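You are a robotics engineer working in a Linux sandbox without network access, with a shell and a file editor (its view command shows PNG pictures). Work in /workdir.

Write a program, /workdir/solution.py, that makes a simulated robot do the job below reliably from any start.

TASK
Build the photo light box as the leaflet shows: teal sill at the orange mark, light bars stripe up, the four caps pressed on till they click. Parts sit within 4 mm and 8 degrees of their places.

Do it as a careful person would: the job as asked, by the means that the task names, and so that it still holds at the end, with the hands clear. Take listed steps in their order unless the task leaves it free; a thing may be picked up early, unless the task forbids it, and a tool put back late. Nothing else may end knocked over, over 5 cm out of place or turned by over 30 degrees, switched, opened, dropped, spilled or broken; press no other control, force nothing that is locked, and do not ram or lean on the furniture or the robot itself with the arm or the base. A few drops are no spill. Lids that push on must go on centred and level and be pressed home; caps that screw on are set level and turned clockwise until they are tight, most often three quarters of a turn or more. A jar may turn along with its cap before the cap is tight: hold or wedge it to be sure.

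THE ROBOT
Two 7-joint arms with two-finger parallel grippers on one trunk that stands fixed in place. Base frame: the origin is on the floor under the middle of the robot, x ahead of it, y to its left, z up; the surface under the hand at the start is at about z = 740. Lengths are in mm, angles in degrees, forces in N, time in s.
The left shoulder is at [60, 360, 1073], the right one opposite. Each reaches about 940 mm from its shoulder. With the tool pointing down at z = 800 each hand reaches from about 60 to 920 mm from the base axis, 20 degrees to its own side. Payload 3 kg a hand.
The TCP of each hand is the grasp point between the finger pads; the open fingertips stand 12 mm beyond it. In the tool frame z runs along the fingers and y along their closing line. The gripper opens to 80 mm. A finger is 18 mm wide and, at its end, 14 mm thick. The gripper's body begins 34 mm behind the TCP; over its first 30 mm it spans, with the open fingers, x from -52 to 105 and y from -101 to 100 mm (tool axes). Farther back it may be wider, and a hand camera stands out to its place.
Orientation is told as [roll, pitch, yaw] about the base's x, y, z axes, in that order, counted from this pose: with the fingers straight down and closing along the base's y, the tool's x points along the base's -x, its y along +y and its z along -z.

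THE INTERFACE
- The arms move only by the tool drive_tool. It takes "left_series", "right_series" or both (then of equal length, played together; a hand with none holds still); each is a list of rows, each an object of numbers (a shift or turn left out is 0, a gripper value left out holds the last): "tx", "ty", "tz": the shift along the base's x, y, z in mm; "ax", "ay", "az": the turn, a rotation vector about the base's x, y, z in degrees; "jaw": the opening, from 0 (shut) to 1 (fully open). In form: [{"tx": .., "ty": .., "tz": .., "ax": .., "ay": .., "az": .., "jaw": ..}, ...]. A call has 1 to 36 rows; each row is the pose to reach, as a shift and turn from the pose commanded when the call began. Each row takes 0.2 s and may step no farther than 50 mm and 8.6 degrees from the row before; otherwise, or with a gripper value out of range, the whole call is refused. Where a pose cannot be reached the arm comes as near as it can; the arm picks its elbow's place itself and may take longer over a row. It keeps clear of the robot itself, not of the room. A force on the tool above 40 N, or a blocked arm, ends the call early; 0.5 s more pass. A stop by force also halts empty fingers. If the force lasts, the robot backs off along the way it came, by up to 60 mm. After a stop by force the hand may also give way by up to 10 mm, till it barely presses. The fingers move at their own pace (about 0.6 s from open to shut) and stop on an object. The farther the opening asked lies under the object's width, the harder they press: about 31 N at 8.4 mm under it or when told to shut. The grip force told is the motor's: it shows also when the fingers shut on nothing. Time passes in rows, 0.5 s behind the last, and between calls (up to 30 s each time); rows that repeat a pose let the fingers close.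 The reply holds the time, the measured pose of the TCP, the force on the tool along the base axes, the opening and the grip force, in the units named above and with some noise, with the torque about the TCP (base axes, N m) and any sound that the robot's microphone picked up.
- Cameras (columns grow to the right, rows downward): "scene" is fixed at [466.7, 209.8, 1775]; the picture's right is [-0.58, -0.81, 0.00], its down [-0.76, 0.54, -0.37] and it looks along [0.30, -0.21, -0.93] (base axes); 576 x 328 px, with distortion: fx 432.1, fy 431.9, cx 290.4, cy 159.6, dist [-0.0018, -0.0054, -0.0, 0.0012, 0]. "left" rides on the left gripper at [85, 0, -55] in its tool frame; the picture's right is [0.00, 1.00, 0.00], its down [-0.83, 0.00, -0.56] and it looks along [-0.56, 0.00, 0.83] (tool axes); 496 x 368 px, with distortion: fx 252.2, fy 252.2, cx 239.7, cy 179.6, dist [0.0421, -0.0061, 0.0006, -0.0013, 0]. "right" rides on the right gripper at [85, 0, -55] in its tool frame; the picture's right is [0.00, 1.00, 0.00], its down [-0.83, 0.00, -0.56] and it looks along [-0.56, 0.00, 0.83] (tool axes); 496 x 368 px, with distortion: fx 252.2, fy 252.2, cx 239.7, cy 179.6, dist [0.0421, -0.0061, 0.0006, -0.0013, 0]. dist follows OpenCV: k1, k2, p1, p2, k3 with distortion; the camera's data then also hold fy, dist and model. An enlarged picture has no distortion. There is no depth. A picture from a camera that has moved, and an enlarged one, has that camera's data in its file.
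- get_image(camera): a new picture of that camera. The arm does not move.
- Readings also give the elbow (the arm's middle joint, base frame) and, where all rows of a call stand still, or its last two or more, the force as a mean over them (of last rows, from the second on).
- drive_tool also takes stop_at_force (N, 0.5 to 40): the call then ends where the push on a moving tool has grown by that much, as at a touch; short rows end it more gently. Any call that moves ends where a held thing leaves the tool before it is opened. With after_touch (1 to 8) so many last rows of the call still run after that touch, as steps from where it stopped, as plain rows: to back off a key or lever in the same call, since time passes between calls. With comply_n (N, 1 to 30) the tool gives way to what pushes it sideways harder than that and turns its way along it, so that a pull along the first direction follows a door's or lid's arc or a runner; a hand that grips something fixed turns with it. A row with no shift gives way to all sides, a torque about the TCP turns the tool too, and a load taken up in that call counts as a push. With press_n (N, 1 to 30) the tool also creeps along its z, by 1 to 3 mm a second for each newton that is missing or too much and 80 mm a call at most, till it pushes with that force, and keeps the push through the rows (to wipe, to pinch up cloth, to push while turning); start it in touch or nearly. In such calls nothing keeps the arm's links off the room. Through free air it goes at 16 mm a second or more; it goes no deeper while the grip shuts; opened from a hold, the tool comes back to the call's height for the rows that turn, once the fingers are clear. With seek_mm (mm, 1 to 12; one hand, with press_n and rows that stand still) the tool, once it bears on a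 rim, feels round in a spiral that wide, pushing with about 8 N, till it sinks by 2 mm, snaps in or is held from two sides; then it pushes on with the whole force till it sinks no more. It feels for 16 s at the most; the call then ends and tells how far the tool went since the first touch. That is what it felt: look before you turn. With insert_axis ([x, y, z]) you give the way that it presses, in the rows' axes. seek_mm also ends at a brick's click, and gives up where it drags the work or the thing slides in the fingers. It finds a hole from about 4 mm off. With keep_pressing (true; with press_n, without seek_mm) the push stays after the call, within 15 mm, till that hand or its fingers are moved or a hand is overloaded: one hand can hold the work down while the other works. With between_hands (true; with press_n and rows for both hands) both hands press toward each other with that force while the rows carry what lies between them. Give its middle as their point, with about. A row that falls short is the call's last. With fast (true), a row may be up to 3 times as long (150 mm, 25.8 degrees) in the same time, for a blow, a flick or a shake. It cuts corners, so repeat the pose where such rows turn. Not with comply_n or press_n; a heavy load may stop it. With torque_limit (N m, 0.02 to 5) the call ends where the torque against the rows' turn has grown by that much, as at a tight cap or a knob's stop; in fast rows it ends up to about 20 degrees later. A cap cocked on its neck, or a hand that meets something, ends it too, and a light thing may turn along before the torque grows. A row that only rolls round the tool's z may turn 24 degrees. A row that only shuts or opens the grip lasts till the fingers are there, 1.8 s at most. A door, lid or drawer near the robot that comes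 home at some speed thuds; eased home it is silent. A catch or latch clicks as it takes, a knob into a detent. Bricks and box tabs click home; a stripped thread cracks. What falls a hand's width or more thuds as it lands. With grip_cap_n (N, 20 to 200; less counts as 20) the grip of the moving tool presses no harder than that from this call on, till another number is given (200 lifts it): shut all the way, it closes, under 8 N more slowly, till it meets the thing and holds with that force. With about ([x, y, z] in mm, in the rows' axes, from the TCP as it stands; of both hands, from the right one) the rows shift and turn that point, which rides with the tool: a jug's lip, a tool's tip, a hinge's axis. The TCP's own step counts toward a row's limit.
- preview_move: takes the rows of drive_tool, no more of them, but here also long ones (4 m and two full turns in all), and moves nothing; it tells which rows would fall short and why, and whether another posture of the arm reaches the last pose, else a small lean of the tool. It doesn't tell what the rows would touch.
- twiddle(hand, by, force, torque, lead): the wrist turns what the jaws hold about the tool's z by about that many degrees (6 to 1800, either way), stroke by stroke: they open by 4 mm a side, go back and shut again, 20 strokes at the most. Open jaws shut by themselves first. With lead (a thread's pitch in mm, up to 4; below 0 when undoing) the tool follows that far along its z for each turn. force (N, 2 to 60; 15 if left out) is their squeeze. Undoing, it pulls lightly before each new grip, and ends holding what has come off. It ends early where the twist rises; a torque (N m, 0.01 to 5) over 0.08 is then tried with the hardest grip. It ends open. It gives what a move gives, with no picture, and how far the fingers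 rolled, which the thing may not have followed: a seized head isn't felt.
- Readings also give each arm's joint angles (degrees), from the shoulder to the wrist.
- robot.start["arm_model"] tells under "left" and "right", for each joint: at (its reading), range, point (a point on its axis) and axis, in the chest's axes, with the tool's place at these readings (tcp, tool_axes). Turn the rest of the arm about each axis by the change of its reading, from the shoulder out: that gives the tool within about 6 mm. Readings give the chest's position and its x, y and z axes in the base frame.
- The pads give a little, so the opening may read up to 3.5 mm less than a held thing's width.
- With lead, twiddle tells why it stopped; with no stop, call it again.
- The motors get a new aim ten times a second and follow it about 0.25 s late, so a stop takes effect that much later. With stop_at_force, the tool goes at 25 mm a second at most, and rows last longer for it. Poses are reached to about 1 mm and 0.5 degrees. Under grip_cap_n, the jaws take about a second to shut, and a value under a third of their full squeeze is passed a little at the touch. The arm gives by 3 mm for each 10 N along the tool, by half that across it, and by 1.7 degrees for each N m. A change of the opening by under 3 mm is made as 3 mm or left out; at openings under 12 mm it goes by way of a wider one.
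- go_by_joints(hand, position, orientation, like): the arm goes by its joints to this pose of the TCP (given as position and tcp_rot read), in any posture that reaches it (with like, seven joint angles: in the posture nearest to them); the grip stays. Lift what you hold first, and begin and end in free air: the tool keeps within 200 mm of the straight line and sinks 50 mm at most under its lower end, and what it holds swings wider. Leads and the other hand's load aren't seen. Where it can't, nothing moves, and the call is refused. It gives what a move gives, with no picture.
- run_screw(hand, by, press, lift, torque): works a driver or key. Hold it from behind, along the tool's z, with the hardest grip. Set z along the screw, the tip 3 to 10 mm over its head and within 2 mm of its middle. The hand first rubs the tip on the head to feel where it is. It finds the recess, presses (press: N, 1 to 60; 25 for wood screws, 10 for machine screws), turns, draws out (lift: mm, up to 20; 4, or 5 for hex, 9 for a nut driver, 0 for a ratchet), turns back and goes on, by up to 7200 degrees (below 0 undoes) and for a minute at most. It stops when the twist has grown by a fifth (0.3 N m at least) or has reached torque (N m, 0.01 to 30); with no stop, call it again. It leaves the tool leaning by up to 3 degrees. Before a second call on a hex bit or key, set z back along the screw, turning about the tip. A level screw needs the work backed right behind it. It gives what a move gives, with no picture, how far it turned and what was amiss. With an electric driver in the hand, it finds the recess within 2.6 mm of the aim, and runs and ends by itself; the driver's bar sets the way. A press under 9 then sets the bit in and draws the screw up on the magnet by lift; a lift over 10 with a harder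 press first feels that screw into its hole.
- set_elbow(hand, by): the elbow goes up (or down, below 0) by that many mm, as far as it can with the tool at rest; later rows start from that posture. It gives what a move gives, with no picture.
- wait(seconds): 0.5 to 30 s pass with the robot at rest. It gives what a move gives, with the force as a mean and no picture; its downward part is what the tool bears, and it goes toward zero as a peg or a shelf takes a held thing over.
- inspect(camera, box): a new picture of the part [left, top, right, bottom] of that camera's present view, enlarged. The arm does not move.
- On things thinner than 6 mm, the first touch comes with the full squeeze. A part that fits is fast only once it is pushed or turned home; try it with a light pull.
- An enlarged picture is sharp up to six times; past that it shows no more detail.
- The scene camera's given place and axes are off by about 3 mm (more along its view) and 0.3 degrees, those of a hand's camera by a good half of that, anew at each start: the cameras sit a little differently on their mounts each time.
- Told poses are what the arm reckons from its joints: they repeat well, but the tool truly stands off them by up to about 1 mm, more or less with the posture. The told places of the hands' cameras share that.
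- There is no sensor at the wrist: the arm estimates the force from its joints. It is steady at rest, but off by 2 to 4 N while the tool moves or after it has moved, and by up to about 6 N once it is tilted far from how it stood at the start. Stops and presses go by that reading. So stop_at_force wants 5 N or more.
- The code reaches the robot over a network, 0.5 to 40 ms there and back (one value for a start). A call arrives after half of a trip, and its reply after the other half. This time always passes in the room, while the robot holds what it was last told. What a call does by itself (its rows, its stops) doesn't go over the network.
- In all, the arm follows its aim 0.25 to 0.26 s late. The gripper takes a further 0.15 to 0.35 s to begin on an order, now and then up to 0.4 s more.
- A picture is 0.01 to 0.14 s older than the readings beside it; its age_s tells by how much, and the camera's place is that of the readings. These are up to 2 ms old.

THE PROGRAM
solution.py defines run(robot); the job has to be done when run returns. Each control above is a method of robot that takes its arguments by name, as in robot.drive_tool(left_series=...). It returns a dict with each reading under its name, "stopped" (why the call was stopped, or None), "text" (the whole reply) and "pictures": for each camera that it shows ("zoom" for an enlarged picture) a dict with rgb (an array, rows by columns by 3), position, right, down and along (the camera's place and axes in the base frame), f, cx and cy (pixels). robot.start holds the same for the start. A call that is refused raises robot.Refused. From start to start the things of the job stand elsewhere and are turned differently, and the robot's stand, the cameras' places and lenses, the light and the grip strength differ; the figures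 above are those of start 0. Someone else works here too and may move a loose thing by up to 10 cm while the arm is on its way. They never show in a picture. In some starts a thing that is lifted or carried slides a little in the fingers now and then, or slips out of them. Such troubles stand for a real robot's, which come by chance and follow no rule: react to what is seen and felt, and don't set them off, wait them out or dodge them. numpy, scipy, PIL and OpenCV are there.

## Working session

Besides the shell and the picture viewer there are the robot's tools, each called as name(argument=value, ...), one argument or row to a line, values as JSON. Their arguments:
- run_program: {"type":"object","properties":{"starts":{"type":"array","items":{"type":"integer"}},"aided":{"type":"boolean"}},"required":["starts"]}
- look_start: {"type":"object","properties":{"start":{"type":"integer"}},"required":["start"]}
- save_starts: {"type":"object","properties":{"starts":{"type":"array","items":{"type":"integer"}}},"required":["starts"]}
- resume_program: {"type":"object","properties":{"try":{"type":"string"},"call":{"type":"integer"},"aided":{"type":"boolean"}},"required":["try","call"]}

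Start 0 reads:
time: 0.0
left_position: [510.0, 279.9, 1054.8]
left_tcp_rot: [0.0, 0.1, 0.0]
left_force: [0.0, 0.0, 0.0]
left_wrist_torque: [0.0, 0.0, 0.0]
left_grip_width: 80.0
left_grip_force: 0.0
left_joint angles: [4.6, -14.4, 5.3, 137.0, 1.6, 57.5, 8.9]
left_elbow: [60.1, 352.0, 1400.1]
right_position: [636.1, -264.0, 1033.8]
right_tcp_rot: [0.0, 0.0, 0.0]
right_force: [0.0, 0.0, 0.0]
right_wrist_torque: [0.0, 0.0, 0.0]
right_grip_width: 80.0
right_grip_force: 0.2
right_joint angles: [5.4, 8.2, 4.2, 113.8, -0.7, 58.1, 10.0]
right_elbow: [184.9, -342.1, 1374.0]
chest position: [0.2, 0.1, 1072.9]
chest axes: [[1.0, -0.0004, 0.0], [0.0004, 1.0, 0.0], [0.0, 0.0, 1.0]]
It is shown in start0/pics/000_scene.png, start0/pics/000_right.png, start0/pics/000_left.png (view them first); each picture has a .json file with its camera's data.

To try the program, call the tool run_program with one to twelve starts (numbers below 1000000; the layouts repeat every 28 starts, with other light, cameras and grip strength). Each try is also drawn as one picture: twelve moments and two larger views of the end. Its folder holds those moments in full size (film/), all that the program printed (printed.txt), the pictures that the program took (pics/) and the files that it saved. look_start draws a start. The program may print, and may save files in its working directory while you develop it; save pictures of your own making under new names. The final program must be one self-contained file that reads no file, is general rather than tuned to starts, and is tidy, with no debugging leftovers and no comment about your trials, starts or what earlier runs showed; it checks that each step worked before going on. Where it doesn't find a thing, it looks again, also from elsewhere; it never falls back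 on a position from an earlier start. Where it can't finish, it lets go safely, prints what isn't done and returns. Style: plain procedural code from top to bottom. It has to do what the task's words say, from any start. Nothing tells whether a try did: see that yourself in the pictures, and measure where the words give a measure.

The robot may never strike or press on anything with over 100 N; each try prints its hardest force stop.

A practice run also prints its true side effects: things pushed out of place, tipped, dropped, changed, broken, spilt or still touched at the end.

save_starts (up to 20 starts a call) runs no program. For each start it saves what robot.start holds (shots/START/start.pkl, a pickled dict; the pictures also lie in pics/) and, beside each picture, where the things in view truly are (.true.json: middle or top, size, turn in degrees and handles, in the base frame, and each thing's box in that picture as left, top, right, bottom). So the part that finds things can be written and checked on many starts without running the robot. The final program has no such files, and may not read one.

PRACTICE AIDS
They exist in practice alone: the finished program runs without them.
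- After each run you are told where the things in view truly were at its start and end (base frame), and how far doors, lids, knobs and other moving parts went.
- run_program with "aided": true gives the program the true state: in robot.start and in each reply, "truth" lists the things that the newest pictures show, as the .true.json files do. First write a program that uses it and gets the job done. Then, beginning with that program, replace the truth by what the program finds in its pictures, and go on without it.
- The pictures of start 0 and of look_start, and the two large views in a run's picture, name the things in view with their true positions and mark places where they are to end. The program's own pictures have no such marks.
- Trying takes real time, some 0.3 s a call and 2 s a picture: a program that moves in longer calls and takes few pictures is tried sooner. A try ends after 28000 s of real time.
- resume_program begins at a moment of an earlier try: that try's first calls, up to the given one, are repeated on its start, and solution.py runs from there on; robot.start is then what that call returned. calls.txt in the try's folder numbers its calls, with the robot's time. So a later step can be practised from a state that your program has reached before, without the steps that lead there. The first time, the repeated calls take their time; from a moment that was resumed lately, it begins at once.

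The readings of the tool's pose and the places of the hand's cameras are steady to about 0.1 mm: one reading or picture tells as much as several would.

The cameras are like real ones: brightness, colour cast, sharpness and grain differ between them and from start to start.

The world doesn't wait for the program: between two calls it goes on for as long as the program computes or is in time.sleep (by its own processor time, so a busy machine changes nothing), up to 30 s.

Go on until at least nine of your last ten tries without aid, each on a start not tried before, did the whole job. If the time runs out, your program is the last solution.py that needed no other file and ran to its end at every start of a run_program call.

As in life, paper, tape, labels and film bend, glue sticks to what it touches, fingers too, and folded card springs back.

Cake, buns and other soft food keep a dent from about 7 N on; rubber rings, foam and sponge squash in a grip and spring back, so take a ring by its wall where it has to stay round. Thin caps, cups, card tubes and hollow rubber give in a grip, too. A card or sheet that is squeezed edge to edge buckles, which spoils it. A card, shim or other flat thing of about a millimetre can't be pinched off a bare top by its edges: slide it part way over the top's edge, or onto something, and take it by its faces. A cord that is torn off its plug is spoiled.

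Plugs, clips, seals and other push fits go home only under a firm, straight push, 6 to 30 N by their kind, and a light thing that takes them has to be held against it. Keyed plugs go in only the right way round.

```bash
cd /workdir; ls -laR . | head -50; cat start0/pics/*.json; nproc; free -g; python3 -V
```

```text
.:
total 16
drwxr-xr-x  4 agent agent 4096 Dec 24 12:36 .
drwxr-xr-x 22 root  root  4096 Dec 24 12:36 ..
drwxr-xr-x  2 agent agent 4096 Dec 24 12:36 pics
drwxr-xr-x  3 agent agent 4096 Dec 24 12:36 start0

./pics:
total 8
drwxr-xr-x 2 agent agent 4096 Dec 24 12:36 .
drwxr-xr-x 4 agent agent 4096 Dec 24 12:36 ..

./start0:
total 12
drwxr-xr-x 3 agent agent 4096 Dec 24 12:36 .
drwxr-xr-x 4 agent agent 4096 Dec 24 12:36 ..
drwxr-xr-x 2 agent agent 4096 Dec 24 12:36 pics

./start0/pics:
total 900
drwxr-xr-x 2 agent agent   4096 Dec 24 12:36 .
drwxr-xr-x 3 agent agent   4096 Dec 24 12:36 ..
-rw-r--r-- 1 agent agent    273 Jan  1  1970 000_left.json
-rw-r--r-- 1 agent agent 278706 Jan  1  1970 000_left.png
-rw-r--r-- 1 agent agent    274 Jan  1  1970 000_right.json
-rw-r--r-- 1 agent agent 277720 Jan  1  1970 000_right.png
-rw-r--r-- 1 agent agent    274 Jan  1  1970 000_scene.json
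-rw-r--r-- 1 agent agent 339088 Jan  1  1970 000_scene.png
{"position": [424.7, 280.0, 1108.9], "right": [0.0003, 1.0, -0.0013], "down": [0.8291, 0.0005, 0.5591], "along": [0.5591, -0.0012, -0.8291], "f": 252.2, "cx": 239.7, "cy": 179.6, "fy": 252.2, "dist": [0.0421, -0.0061, 0.0006, -0.0013, 0], "model": "radial", "age_s": 0.073}{"position": [550.0, -264.5, 1088.9], "right": [0.0007, 1.0, -0.0018], "down": [0.8278, 0.0005, 0.5609], "along": [0.5609, -0.0019, -0.8278], "f": 252.2, "cx": 239.7, "cy": 179.6, "fy": 252.2, "dist": [0.0421, -0.0061, 0.0006, -0.0013, 0], "model": "radial", "age_s": 0.067}{"position": [466.7, 209.8, 1775.0], "right": [-0.5809, -0.8139, 0.0], "down": [-0.7576, 0.5407, -0.3656], "along": [0.2976, -0.2124, -0.9308], "f": 432.1, "cx": 290.4, "cy": 159.6, "fy": 431.9, "dist": [-0.0018, -0.0054, -0.0, 0.0012, 0], "model": "radial", "age_s": 0.096}2
               total        used        free      shared  buff/cache   available
Mem:               3           0           3           0           0           3
Swap:              0           0           0
Python 3.13.15
```

View /workdir/start0/pics/000_scene.png

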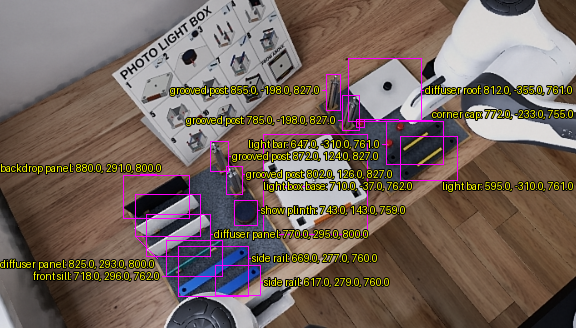

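View /workdir/start0/pics/000_right.png

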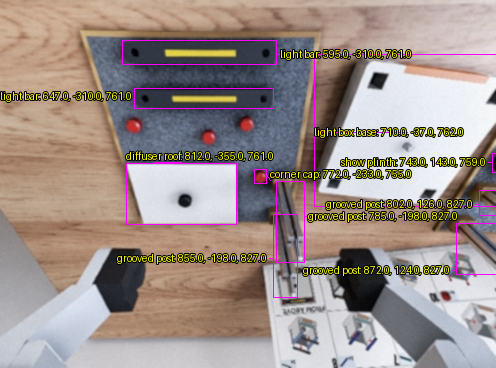

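View /workdir/start0/pics/000_left.png

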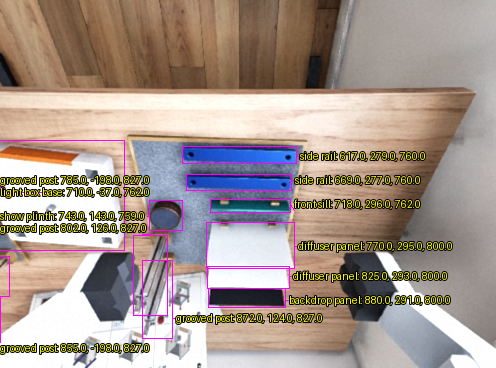

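save_starts(
  starts=[0,1,2,3,4,5,6,7,8,9,10,11,12,13,14,15,16,17,18,19],
)

```text
shots/0: start.pkl, pics/000_scene.true.json, pics/000_right.true.json, pics/000_left.true.json
shots/1: start.pkl, pics/000_scene.true.json, pics/000_right.true.json, pics/000_left.true.json
shots/2: start.pkl, pics/000_scene.true.json, pics/000_right.true.json, pics/000_left.true.json
shots/3: start.pkl, pics/000_scene.true.json, pics/000_right.true.json, pics/000_left.true.json
shots/4: start.pkl, pics/000_scene.true.json, pics/000_right.true.json, pics/000_left.true.json
shots/5: start.pkl, pics/000_scene.true.json, pics/000_right.true.json, pics/000_left.true.json
shots/6: start.pkl, pics/000_scene.true.json, pics/000_right.true.json, pics/000_left.true.json
shots/7: start.pkl, pics/000_scene.true.json, pics/000_right.true.json, pics/000_left.true.json
shots/8: start.pkl, pics/000_scene.true.json, pics/000_right.true.json, pics/000_left.true.json
shots/9: start.pkl, pics/000_scene.true.json, pics/000_right.true.json, pics/000_left.true.json
shots/10: start.pkl, pics/000_scene.true.json, pics/000_right.true.json, pics/000_left.true.json
shots/11: start.pkl, pics/000_scene.true.json, pics/000_right.true.json, pics/000_left.true.json
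shots/12: start.pkl, pics/000_scene.true.json, pics/000_right.true.json, pics/000_left.true.json
shots/13: start.pkl, pics/000_scene.true.json, pics/000_right.true.json, pics/000_left.true.json
shots/14: start.pkl, pics/000_scene.true.json, pics/000_right.true.json, pics/000_left.true.json
shots/15: start.pkl, pics/000_scene.true.json, pics/000_right.true.json, pics/000_left.true.json
shots/16: start.pkl, pics/000_scene.true.json, pics/000_right.true.json, pics/000_left.true.json
shots/17: start.pkl, pics/000_scene.true.json, pics/000_right.true.json, pics/000_left.true.json
shots/18: start.pkl, pics/000_scene.true.json, pics/000_right.true.json, pics/000_left.true.json
shots/19: start.pkl, pics/000_scene.true.json, pics/000_right.true.json, pics/000_left.true.json
```

```bash
cd /workdir; cat > solution.py <<'EOF'
import numpy as np
from PIL import Image
def run(robot):
    s = robot.start
    print({k:(v if k not in('pictures',) else None) for k,v in s.items()})
    r = robot.inspect(camera="scene", box=[100,0,310,170])
    r = robot.inspect(camera="scene", box=[110,20,220,120])
    r = robot.inspect(camera="scene", box=[190,0,300,90])
    r = robot.inspect(camera="scene", box=[140,70,250,170])
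    r = robot.inspect(camera="scene", box=[210,40,310,130])
    r = robot.inspect(camera="scene", box=[250,120,380,245])
    r = robot.inspect(camera="scene", box=[110,130,290,310])
    r = robot.inspect(camera="scene", box=[310,50,470,190])
    print(r['text'])
    print({k:v for k,v in r['pictures']['zoom'].items() if k!='rgb'}, r['pictures']['zoom']['rgb'].shape)
EOF
```

```text
(no output)
```

run_program(
  starts=[0],
  aided=true,
)

```text
start 0: the program ran to its end; ended at 0 s after 8 calls; force stops 0; side effects: none; picture: runs/002_start0/film.png
truly, at the start (base frame, mm): light box base middle [710.0, -37.0, 762.0], turned -98.0 degrees; show plinth middle [743.0, 143.0, 759.0], turned 163.0 degrees; grooved post middle [872.0, 124.0, 827.0], turned -92.0 degrees; grooved post middle [855.0, -198.0, 827.0], turned -90.0 degrees; grooved post middle [802.0, 126.0, 827.0], turned -92.0 degrees; grooved post middle [785.0, -198.0, 827.0], turned -90.0 degrees; backdrop panel middle [880.0, 291.0, 800.0], turned -92.0 degrees; diffuser panel middle [825.0, 293.0, 800.0], turned -92.0 degrees; diffuser panel middle [770.0, 295.0, 800.0], turned -92.0 degrees; front sill middle [718.0, 296.0, 762.0], turned -92.0 degrees; side rail middle [669.0, 277.0, 760.0], turned -92.0 degrees; light bar middle [647.0, -310.0, 761.0], turned -90.0 degrees; side rail middle [617.0, 279.0, 760.0], turned -92.0 degrees; light bar middle [595.0, -310.0, 761.0], turned -90.0 degrees; diffuser roof middle [812.0, -355.0, 761.0], turned -90.0 degrees; corner cap middle [772.0, -233.0, 755.0], turned -12.0 degrees
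truly, at the end (base frame, mm): light box base middle [710.0, -37.0, 762.0], turned -98.0 degrees; show plinth middle [743.0, 143.0, 759.0], turned 163.0 degrees; grooved post middle [872.0, 124.0, 827.0], turned -92.0 degrees; grooved post middle [855.0, -198.0, 827.0], turned -90.0 degrees; grooved post middle [802.0, 126.0, 827.0], turned -92.0 degrees; grooved post middle [785.0, -198.0, 827.0], turned -90.0 degrees; backdrop panel middle [880.0, 291.0, 800.0], turned -92.0 degrees; diffuser panel middle [825.0, 293.0, 800.0], turned -92.0 degrees; diffuser panel middle [770.0, 295.0, 800.0], turned -92.0 degrees; front sill middle [718.0, 296.0, 762.0], turned -92.0 degrees; side rail middle [669.0, 277.0, 760.0], turned -92.0 degrees; light bar middle [647.0, -310.0, 761.0], turned -90.0 degrees; side rail middle [617.0, 279.0, 760.0], turned -92.0 degrees; light bar middle [595.0, -310.0, 761.0], turned -90.0 degrees; diffuser roof middle [812.0, -355.0, 761.0], turned -90.0 degrees; corner cap middle [772.0, -233.0, 755.0], turned -12.0 degrees
-92.0, 'tilt': 0, 'foot_top_z': [756.0, 764.0]}, {'name': 'light bar', 'centre': [647.0, -310.0, 761.0], 'size': [174.0, 22.0, 10.0], 'yaw': -90.0, 'tilt': 0, 'foot_top_z': [756.0, 766.0]}, {'name': 'side rail', 'centre': [617.0, 279.0, 760.0], 'size': [174.0, 22.0, 8.0], 'yaw': -92.0, 'tilt': 0, 'foot_top_z': [756.0, 764.0]}, {'name': 'light bar', 'centre': [595.0, -310.0, 761.0], 'size': [174.0, 22.0, 10.0], 'yaw': -90.0, 'tilt': 0, 'foot_top_z': [756.0, 766.0]}, {'name': 'diffuser roof', 'centre': [812.0, -355.0, 761.0], 'size': [168.0, 124.0, 26.0], 'yaw': -90.0, 'tilt': 0, 'foot_top_z': [748.0, 774.0]}, {'name': 'corner cap', 'centre': [772.0, -233.0, 755.0], 'size': [18.0, 18.0, 14.0], 'yaw': -12.0, 'tilt': 0, 'foot_top_z':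 [748.0, 762.0]}], 'pictures': None, 'arm_model': {'left': {'at': [4.6, -14.44, 5.26, 137.02, 1.56, 57.51, 8.86], 'range': [[-164.0, 164.0], [-99.0, 99.0], [-164.0, 164.0], [6.0, 174.0], [-164.0, 164.0], [-33.0, 179.0], [-209.0, 119.0]], 'point': [[60.0, 360.0, 0.0], [60.0, 360.0, 0.0], [-18.5, 366.3, 306.0], [60.2, 352.4, 326.5], [423.3, 293.5, 188.9], [423.3, 293.5, 188.9], [510.0, 280.0, 81.7]], 'axis': [[0.0, 0.0, -1.0], [0.0803, 0.9968, 0.0], [0.2486, -0.02, -0.9684], [0.1685, 0.9854, 0.0229], [-0.8322, 0.1298, 0.5391], [0.1541, 0.9881, 0.0], [0.0023, -0.0003, 1.0]], 'slides': [False, False, False, False, False, False, False], 'tcp': [509.8, 280.0, -18.3], 'tool_axes': [[-1.0, 0.0, 0.0023], [0.0, 1.0, 0.0003], [-0.0023, 0.0003, -1.0]]}, 'right': {'at': [5.41, 8.18, 4.23, 113.78, -0.71, 58.07, 9.99], 'range': [[-164.0, 164.0], [-99.0, 99.0], [-164.0, 164.0], [6.0, 174.0], [-164.0, 164.0], [-33.0, 179.0], [-209.0, 119.0]], 'point': [[60.0, -360.0, 0.0], [60.0, -360.0, 0.0], [104.8, -355.8, 312.8], [185.3, -342.0, 301.1], [549.4, -279.0, 168.0], [549.4, -279.0, 168.0], [636.0, -263.8, 61.0]], 'axis': [[0.0, 0.0, 1.0], [-0.0944, 0.9955, 0.0], [0.1416, 0.0134, 0.9898], [-0.1667, 0.986, 0.0105], [0.8358, 0.147, -0.5289], [-0.1732, 0.9849, -0.0001], [0.0, -0.0001, -1.0]], 'slides': [False, False, False, False, False, False, False], 'tcp': [636.0, -263.8, -39.0], 'tool_axes': [[-1.0, 0.0002, 0.0], [0.0002, 1.0, -0.0001], [0.0, -0.0001, -1.0]]}}}
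2.33 times; it has an f, cx and cy of its own
{'position': array([ 466.7,  209.8, 1775. ]), 'right': array([-0.5809, -0.8139,  0.    ]), 'down': array([-0.7576,  0.5407, -0.3656]), 'along': array([ 0.2976, -0.2124, -0.9308]), 'f': 1007.0, 'cx': 56.0, 'cy': 255.4, 'age_s': 0.068} (326, 576, 3)
```

```bash
cd /workdir; ls -R runs | head -60; cat runs/002_start0/printed.txt | head -c 7000; echo; cat shots/0/pics/000_scene.true.json
```

```text
runs:
002_start0

runs/002_start0:
calls.txt
film
film.png
pics
printed.txt
solution.py

runs/002_start0/film:
00_0s.png
01_0s.png
02_0s.png
03_0s.png
04_0s.png
05_0s.png
06_0s.png
07_0s.png
08_0s.png
09_0s.png
10_0s.png
11_0s.png

runs/002_start0/pics:
000_left.json
000_left.png
000_right.json
000_right.png
000_scene.json
000_scene.png
001_zoom.json
001_zoom.png
002_zoom.json
002_zoom.png
003_zoom.json
003_zoom.png
004_zoom.json
004_zoom.png
005_zoom.json
005_zoom.png
006_zoom.json
006_zoom.png
007_zoom.json
007_zoom.png
008_zoom.json
008_zoom.png
{'stopped': None, 'text': 'time: 0.0\nleft_position: [510.0, 279.9, 1054.8]\nleft_tcp_rot: [0.0, 0.1, 0.0]\nleft_force: [0.0, 0.0, 0.0]\nleft_wrist_torque: [0.0, 0.0, 0.0]\nleft_grip_width: 80.0\nleft_grip_force: 0.0\nleft_joint angles: [4.6, -14.4, 5.3, 137.0, 1.6, 57.5, 8.9]\nleft_elbow: [60.1, 352.0, 1400.1]\nright_position: [636.1, -264.0, 1033.8]\nright_tcp_rot: [0.0, 0.0, 0.0]\nright_force: [0.0, 0.0, 0.0]\nright_wrist_torque: [0.0, 0.0, 0.0]\nright_grip_width: 80.0\nright_grip_force: 0.2\nright_joint angles: [5.4, 8.2, 4.2, 113.8, -0.7, 58.1, 10.0]\nright_elbow: [184.9, -342.1, 1374.0]\nchest position: [0.2, 0.1, 1072.9]\nchest axes: [[1.0, -0.0004, 0.0], [0.0004, 1.0, 0.0], [0.0, 0.0, 1.0]]', 'time': 0.0, 'left_position': [510.0, 279.9, 1054.8], 'left_tcp_rot': [0.0, 0.1, 0.0], 'left_force':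 [0.0, 0.0, 0.0], 'left_wrist_torque': [0.0, 0.0, 0.0], 'left_grip_width': 80.0, 'left_grip_force': 0.0, 'left_joint angles': [4.6, -14.4, 5.3, 137.0, 1.6, 57.5, 8.9], 'left_elbow': [60.1, 352.0, 1400.1], 'right_position': [636.1, -264.0, 1033.8], 'right_tcp_rot': [0.0, 0.0, 0.0], 'right_force': [0.0, 0.0, 0.0], 'right_wrist_torque': [0.0, 0.0, 0.0], 'right_grip_width': 80.0, 'right_grip_force': 0.2, 'right_joint angles': [5.4, 8.2, 4.2, 113.8, -0.7, 58.1, 10.0], 'right_elbow': [184.9, -342.1, 1374.0], 'chest position': [0.2, 0.1, 1072.9], 'chest axes': [[1.0, -0.0004, 0.0], [0.0004, 1.0, 0.0], [0.0, 0.0, 1.0]], 'truth': [{'name': 'light box base', 'centre': [710.0, -37.0, 762.0], 'size': [190.0, 190.0, 44.0], 'yaw': -98.0, 'tilt': 0, 'foot_top_z': [740.0, 784.0]}, {'name': 'show plinth', 'centre': [743.0, 143.0, 759.0], 'size': [54.0, 54.0, 22.0], 'yaw': 163.0, 'tilt': 0, 'foot_top_z': [748.0, 770.0]}, {'name': 'grooved post', 'centre': [872.0, 124.0, 827.0], 'size': [18.0, 18.0, 159.0], 'yaw': -92.0, 'tilt': 0, 'foot_top_z': [748.0, 907.0]}, {'name': 'grooved post', 'centre': [855.0, -198.0, 827.0], 'size': [18.0, 18.0, 159.0], 'yaw': -90.0, 'tilt': 0, 'foot_top_z': [748.0, 907.0]}, {'name': 'grooved post', 'centre': [802.0, 126.0, 827.0], 'size': [18.0, 18.0, 159.0], 'yaw': -92.0, 'tilt': 0, 'foot_top_z': [748.0, 907.0]}, {'name': 'grooved post', 'centre': [785.0, -198.0, 827.0], 'size': [18.0, 18.0, 159.0], 'yaw': -90.0, 'tilt': 0, 'foot_top_z': [748.0, 907.0]}, {'name': 'backdrop panel', 'centre': [880.0, 291.0, 800.0], 'size': [139.0, 3.0, 105.0], 'yaw': -92.0, 'tilt': 3, 'foot_top_z': [748.0, 853.0]}, {'name': 'diffuser panel', 'centre': [825.0, 293.0, 800.0], 'size': [139.0, 3.0, 105.0], 'yaw': -92.0, 'tilt': 3, 'foot_top_z': [748.0, 853.0]}, {'name': 'diffuser panel',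 'centre': [770.0, 295.0, 800.0], 'size': [139.0, 3.0, 105.0], 'yaw': -92.0, 'tilt': 3, 'foot_top_z': [748.0, 853.0]}, {'name': 'front sill', 'centre': [718.0, 296.0, 762.0], 'size': [139.0, 3.0, 28.0], 'yaw': -92.0, 'tilt': 0, 'foot_top_z': [748.0, 776.0]}, {'name': 'side rail', 'centre': [669.0, 277.0, 760.0], 'size': [174.0, 22.0, 8.0], 'yaw': -92.0, 'tilt': 0, 'foot_top_z': [756.0, 764.0]}, {'name': 'light bar', 'centre': [647.0, -310.0, 761.0], 'size': [174.0, 22.0, 10.0], 'yaw': -90.0, 'tilt': 0, 'foot_top_z': [756.0, 766.0]}, {'name': 'side rail', 'centre': [617.0, 279.0, 760.0], 'size': [174.0, 22.0, 8.0], 'yaw': -92.0, 'tilt': 0, 'foot_top_z': [756.0, 764.0]}, {'name': 'light bar', 'centre': [595.0, -310.0, 761.0], 'size': [174.0, 22.0, 10.0], 'yaw': -90.0, 'tilt': 0, 'foot_top_z': [756.0, 766.0]}, {'name': 'diffuser roof', 'centre': [812.0, -355.0, 761.0], 'size': [168.0, 124.0, 26.0], 'yaw': -90.0, 'tilt': 0, 'foot_top_z': [748.0, 774.0]}, {'name': 'corner cap', 'centre': [772.0, -233.0, 755.0], 'size': [18.0, 18.0, 14.0], 'yaw': -12.0, 'tilt': 0, 'foot_top_z': [748.0, 762.0]}], 'pictures': None, 'arm_model': {'left': {'at': [4.6, -14.44, 5.26, 137.02, 1.56, 57.51, 8.86], 'range': [[-164.0, 164.0], [-99.0, 99.0], [-164.0, 164.0], [6.0, 174.0], [-164.0, 164.0], [-33.0, 179.0], [-209.0, 119.0]], 'point': [[60.0, 360.0, 0.0], [60.0, 360.0, 0.0], [-18.5, 366.3, 306.0], [60.2, 352.4, 326.5], [423.3, 293.5, 188.9], [423.3, 293.5, 188.9], [510.0, 280.0, 81.7]], 'axis': [[0.0, 0.0, -1.0], [0.0803, 0.9968, 0.0], [0.2486, -0.02, -0.9684], [0.1685, 0.9854, 0.0229], [-0.8322, 0.1298, 0.5391], [0.1541, 0.9881, 0.0], [0.0023, -0.0003, 1.0]], 'slides': [False, False, False, False, False, False, False], 'tcp': [509.8, 280.0, -18.3], 'tool_axes': [[-1.0, 0.0, 0.0023], [0.0, 1.0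, 0.0003], [-0.0023, 0.0003, -1.0]]}, 'right': {'at': [5.41, 8.18, 4.23, 113.78, -0.71, 58.07, 9.99], 'range': [[-164.0, 164.0], [-99.0, 99.0], [-164.0, 164.0], [6.0, 174.0], [-164.0, 164.0], [-33.0, 179.0], [-209.0, 119.0]], 'point': [[60.0, -360.0, 0.0], [60.0, -360.0, 0.0], [104.8, -355.8, 312.8], [185.3, -342.0, 301.1], [549.4, -279.0, 168.0], [549.4, -279.0, 168.0], [636.0, -263.8, 61.0]], 'axis': [[0.0, 0.0, 1.0], [-0.0944, 0.9955, 0.0], [0.1416, 0.0134, 0.9898], [-0.1667, 0.986, 0.0105], [0.8358, 0.147, -0.5289], [-0.1732, 0.9849, -0.0001], [0.0, -0.0001, -1.0]], 'slides': [False, False, False, False, False, False, False], 'tcp': [636.0, -263.8, -39.0], 'tool_axes': [[-1.0, 0.0002, 0.0], [0.0002, 1.0, -0.0001], [0.0, -0.0001, -1.0]]}}}
2.33 times; it has an f, cx and cy of its own
{'position': array([ 466.7,  209.8, 1775. ]), 'right': array([-0.5809, -0.8139,  0.    ]), 'down': array([-0.7576,  0.5407, -0.3656]), 'along': array([ 0.2976, -0.2124, -0.9308]), 'f': 1007.0, 'cx': 56.0, 'cy': 255.4, 'age_s': 0.068} (326, 576, 3)

{"time_s": 0.0, "things": [{"name": "light box base", "centre": [710.0, -37.0, 762.0], "size": [190.0, 190.0, 44.0], "yaw": -98.0, "tilt": 0, "foot_top_z": [740.0, 784.0], "box": [263, 134, 367, 234]}, {"name": "show plinth", "centre": [743.0, 143.0, 759.0], "size": [54.0, 54.0, 22.0], "yaw": 163.0, "tilt": 0, "foot_top_z": [748.0, 770.0], "box": [234, 200, 257, 225]}, {"name": "grooved post", "centre": [872.0, 124.0, 827.0], "size": [18.0, 18.0, 159.0], "yaw": -92.0, "tilt": 0, "foot_top_z": [748.0, 907.0], "box": [210, 141, 228, 171]}, {"name": "grooved post", "centre": [855.0, -198.0, 827.0], "size": [18.0, 18.0, 159.0], "yaw": -90.0, "tilt": 0, "foot_top_z": [748.0, 907.0], "box": [326, 74, 340, 110]}, {"name": "grooved post", "centre": [802.0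, 126.0, 827.0], "size": [18.0, 18.0, 159.0], "yaw": -92.0, "tilt": 0, "foot_top_z": [748.0, 907.0], "box": [226, 166, 242, 194]}, {"name": "grooved post", "centre": [785.0, -198.0, 827.0], "size": [18.0, 18.0, 159.0], "yaw": -90.0, "tilt": 0, "foot_top_z": [748.0, 907.0], "box": [342, 95, 359, 130]}, {"name": "backdrop panel", "centre": [880.0, 291.0, 800.0], "size": [139.0, 3.0, 105.0], "yaw": -92.0, "tilt": 3, "foot_top_z": [748.0, 853.0], "box": [123, 175, 189, 218]}, {"name": "diffuser panel", "centre": [825.0, 293.0, 800.0], "size": [139.0, 3.0, 105.0], "yaw": -92.0, "tilt": 3, "foot_top_z": [748.0, 853.0], "box": [135, 194, 200, 236]}, {"name": "diffuser panel", "centre": [770.0, 295.0, 800.0], "size": [139.0, 3.0, 105.0], "yaw": -92.0, "tilt": 3, "foot_top_z": [748.0, 853.0], "box": [146, 214, 210, 256]}, {"name": "front sill", "centre": [718.0, 296.0, 762.0], "size": [139.0, 3.0, 28.0], "yaw": -92.0, "tilt": 0, "foot_top_z": [748.0, 776.0], "box": [166, 240, 222, 276]}, {"name": "side rail", "centre": [669.0, 277.0, 760.0], "size": [174.0, 22.0, 8.0], "yaw": -92.0, "tilt": 0, "foot_top_z": [756.0, 764.0], "box": [178, 246, 248, 296]}, {"name": "light bar", "centre": [647.0, -310.0, 761.0], "size": [174.0, 22.0, 10.0], "yaw": -90.0, "tilt": 0, "foot_top_z": [756.0, 766.0], "box": [386, 121, 443, 164]}, {"name": "side rail", "centre": [617.0, 279.0, 760.0], "size": [174.0, 22.0, 8.0], "yaw": -92.0, "tilt": 0, "foot_top_z": [756.0, 764.0], "box": [215, 265, 260, 295]}, {"name": "light bar", "centre": [595.0, -310.0, 761.0], "size": [174.0, 22.0, 10.0], "yaw": -90.0, "tilt": 0, "foot_top_z": [756.0, 766.0], "box": [400, 136, 457, 180]}, {"name": "diffuser roof", "centre": [812.0, -355.0, 761.0], "size": [168.0, 124.0, 26.0], "yaw": -90.0, "tilt": 0, "foot_top_z": [748.0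, 774.0], "box": [348, 58, 421, 121]}, {"name": "corner cap", "centre": [772.0, -233.0, 755.0], "size": [18.0, 18.0, 14.0], "yaw": -12.0, "tilt": 0, "foot_top_z": [748.0, 762.0], "box": [356, 119, 364, 127]}]}
```

View /workdir/runs/002_start0/film.png

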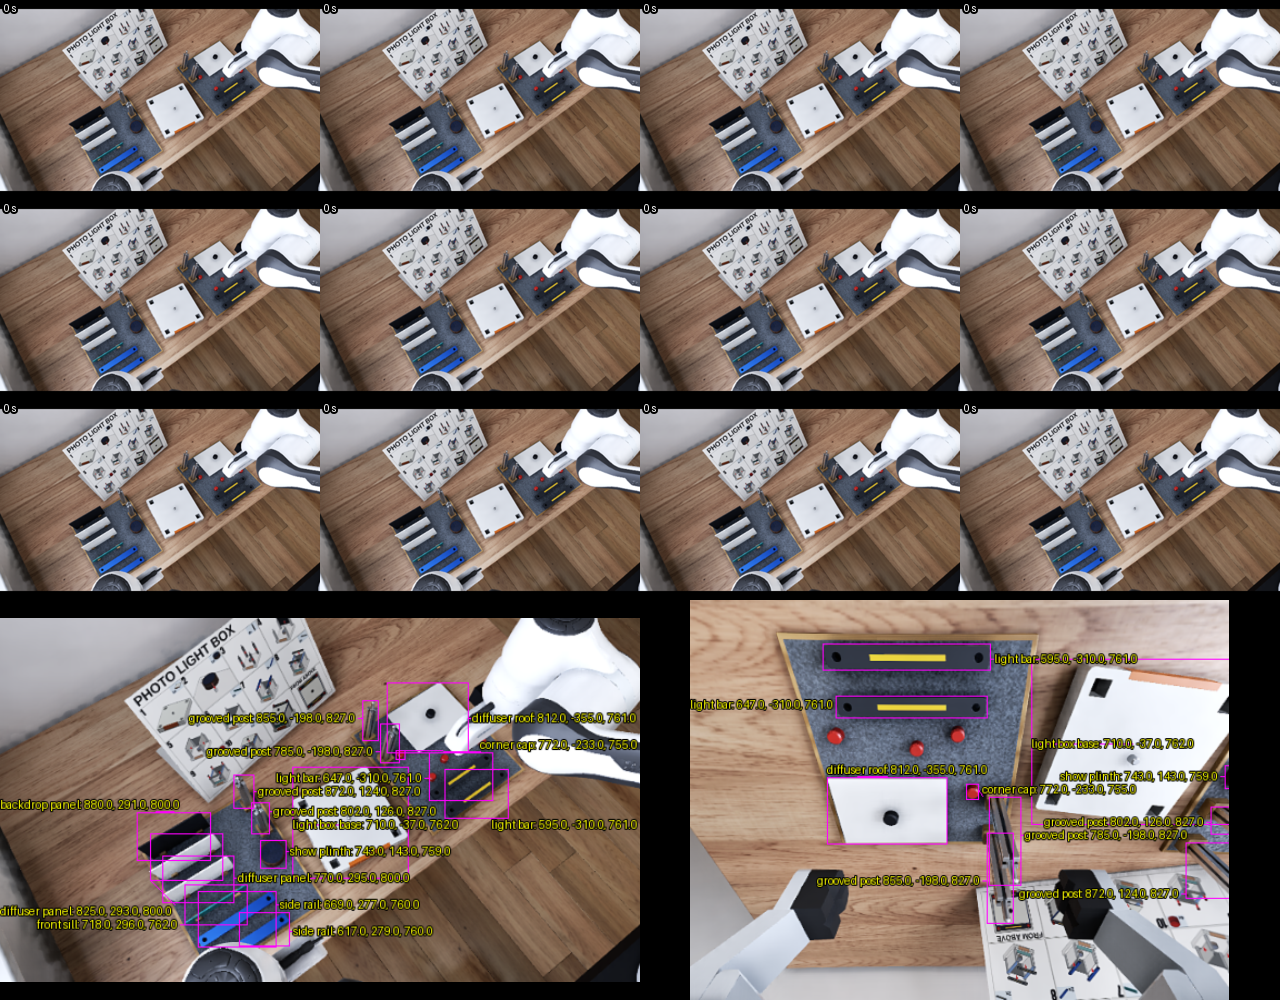

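View /workdir/runs/002_start0/pics/001_zoom.png

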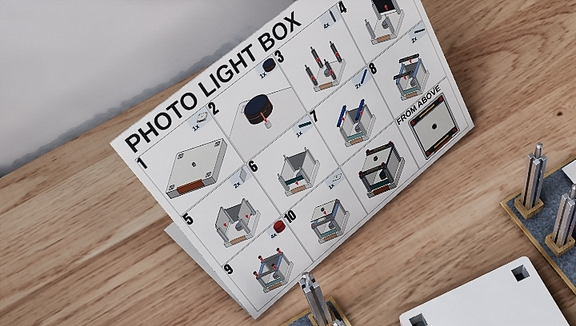

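```bash
cd /workdir; python3 -c "
from PIL import Image
ims=[Image.open(f'runs/002_start0/pics/00{i}_zoom.png') for i in range(2,6)]
print([i.size for i in ims])
W=Image.new('RGB',(1200,1200))
for k,i in enumerate(ims): W.paste(i,((k%2)*600,(k//2)*600))
W.save('m.png')
ims=[Image.open(f'runs/002_start0/pics/00{i}_zoom.png') for i in range(6,9)]
print([i.size for i in ims])
W=Image.new('RGB',(1200,1200))
for k,i in enumerate(ims): W.paste(i,((k%2)*600,(k//2)*600))
W.save('m2.png')
"
```

```text
[(576, 326), (576, 326), (576, 326), (576, 326)]
[(576, 326), (576, 326), (576, 326)]
```

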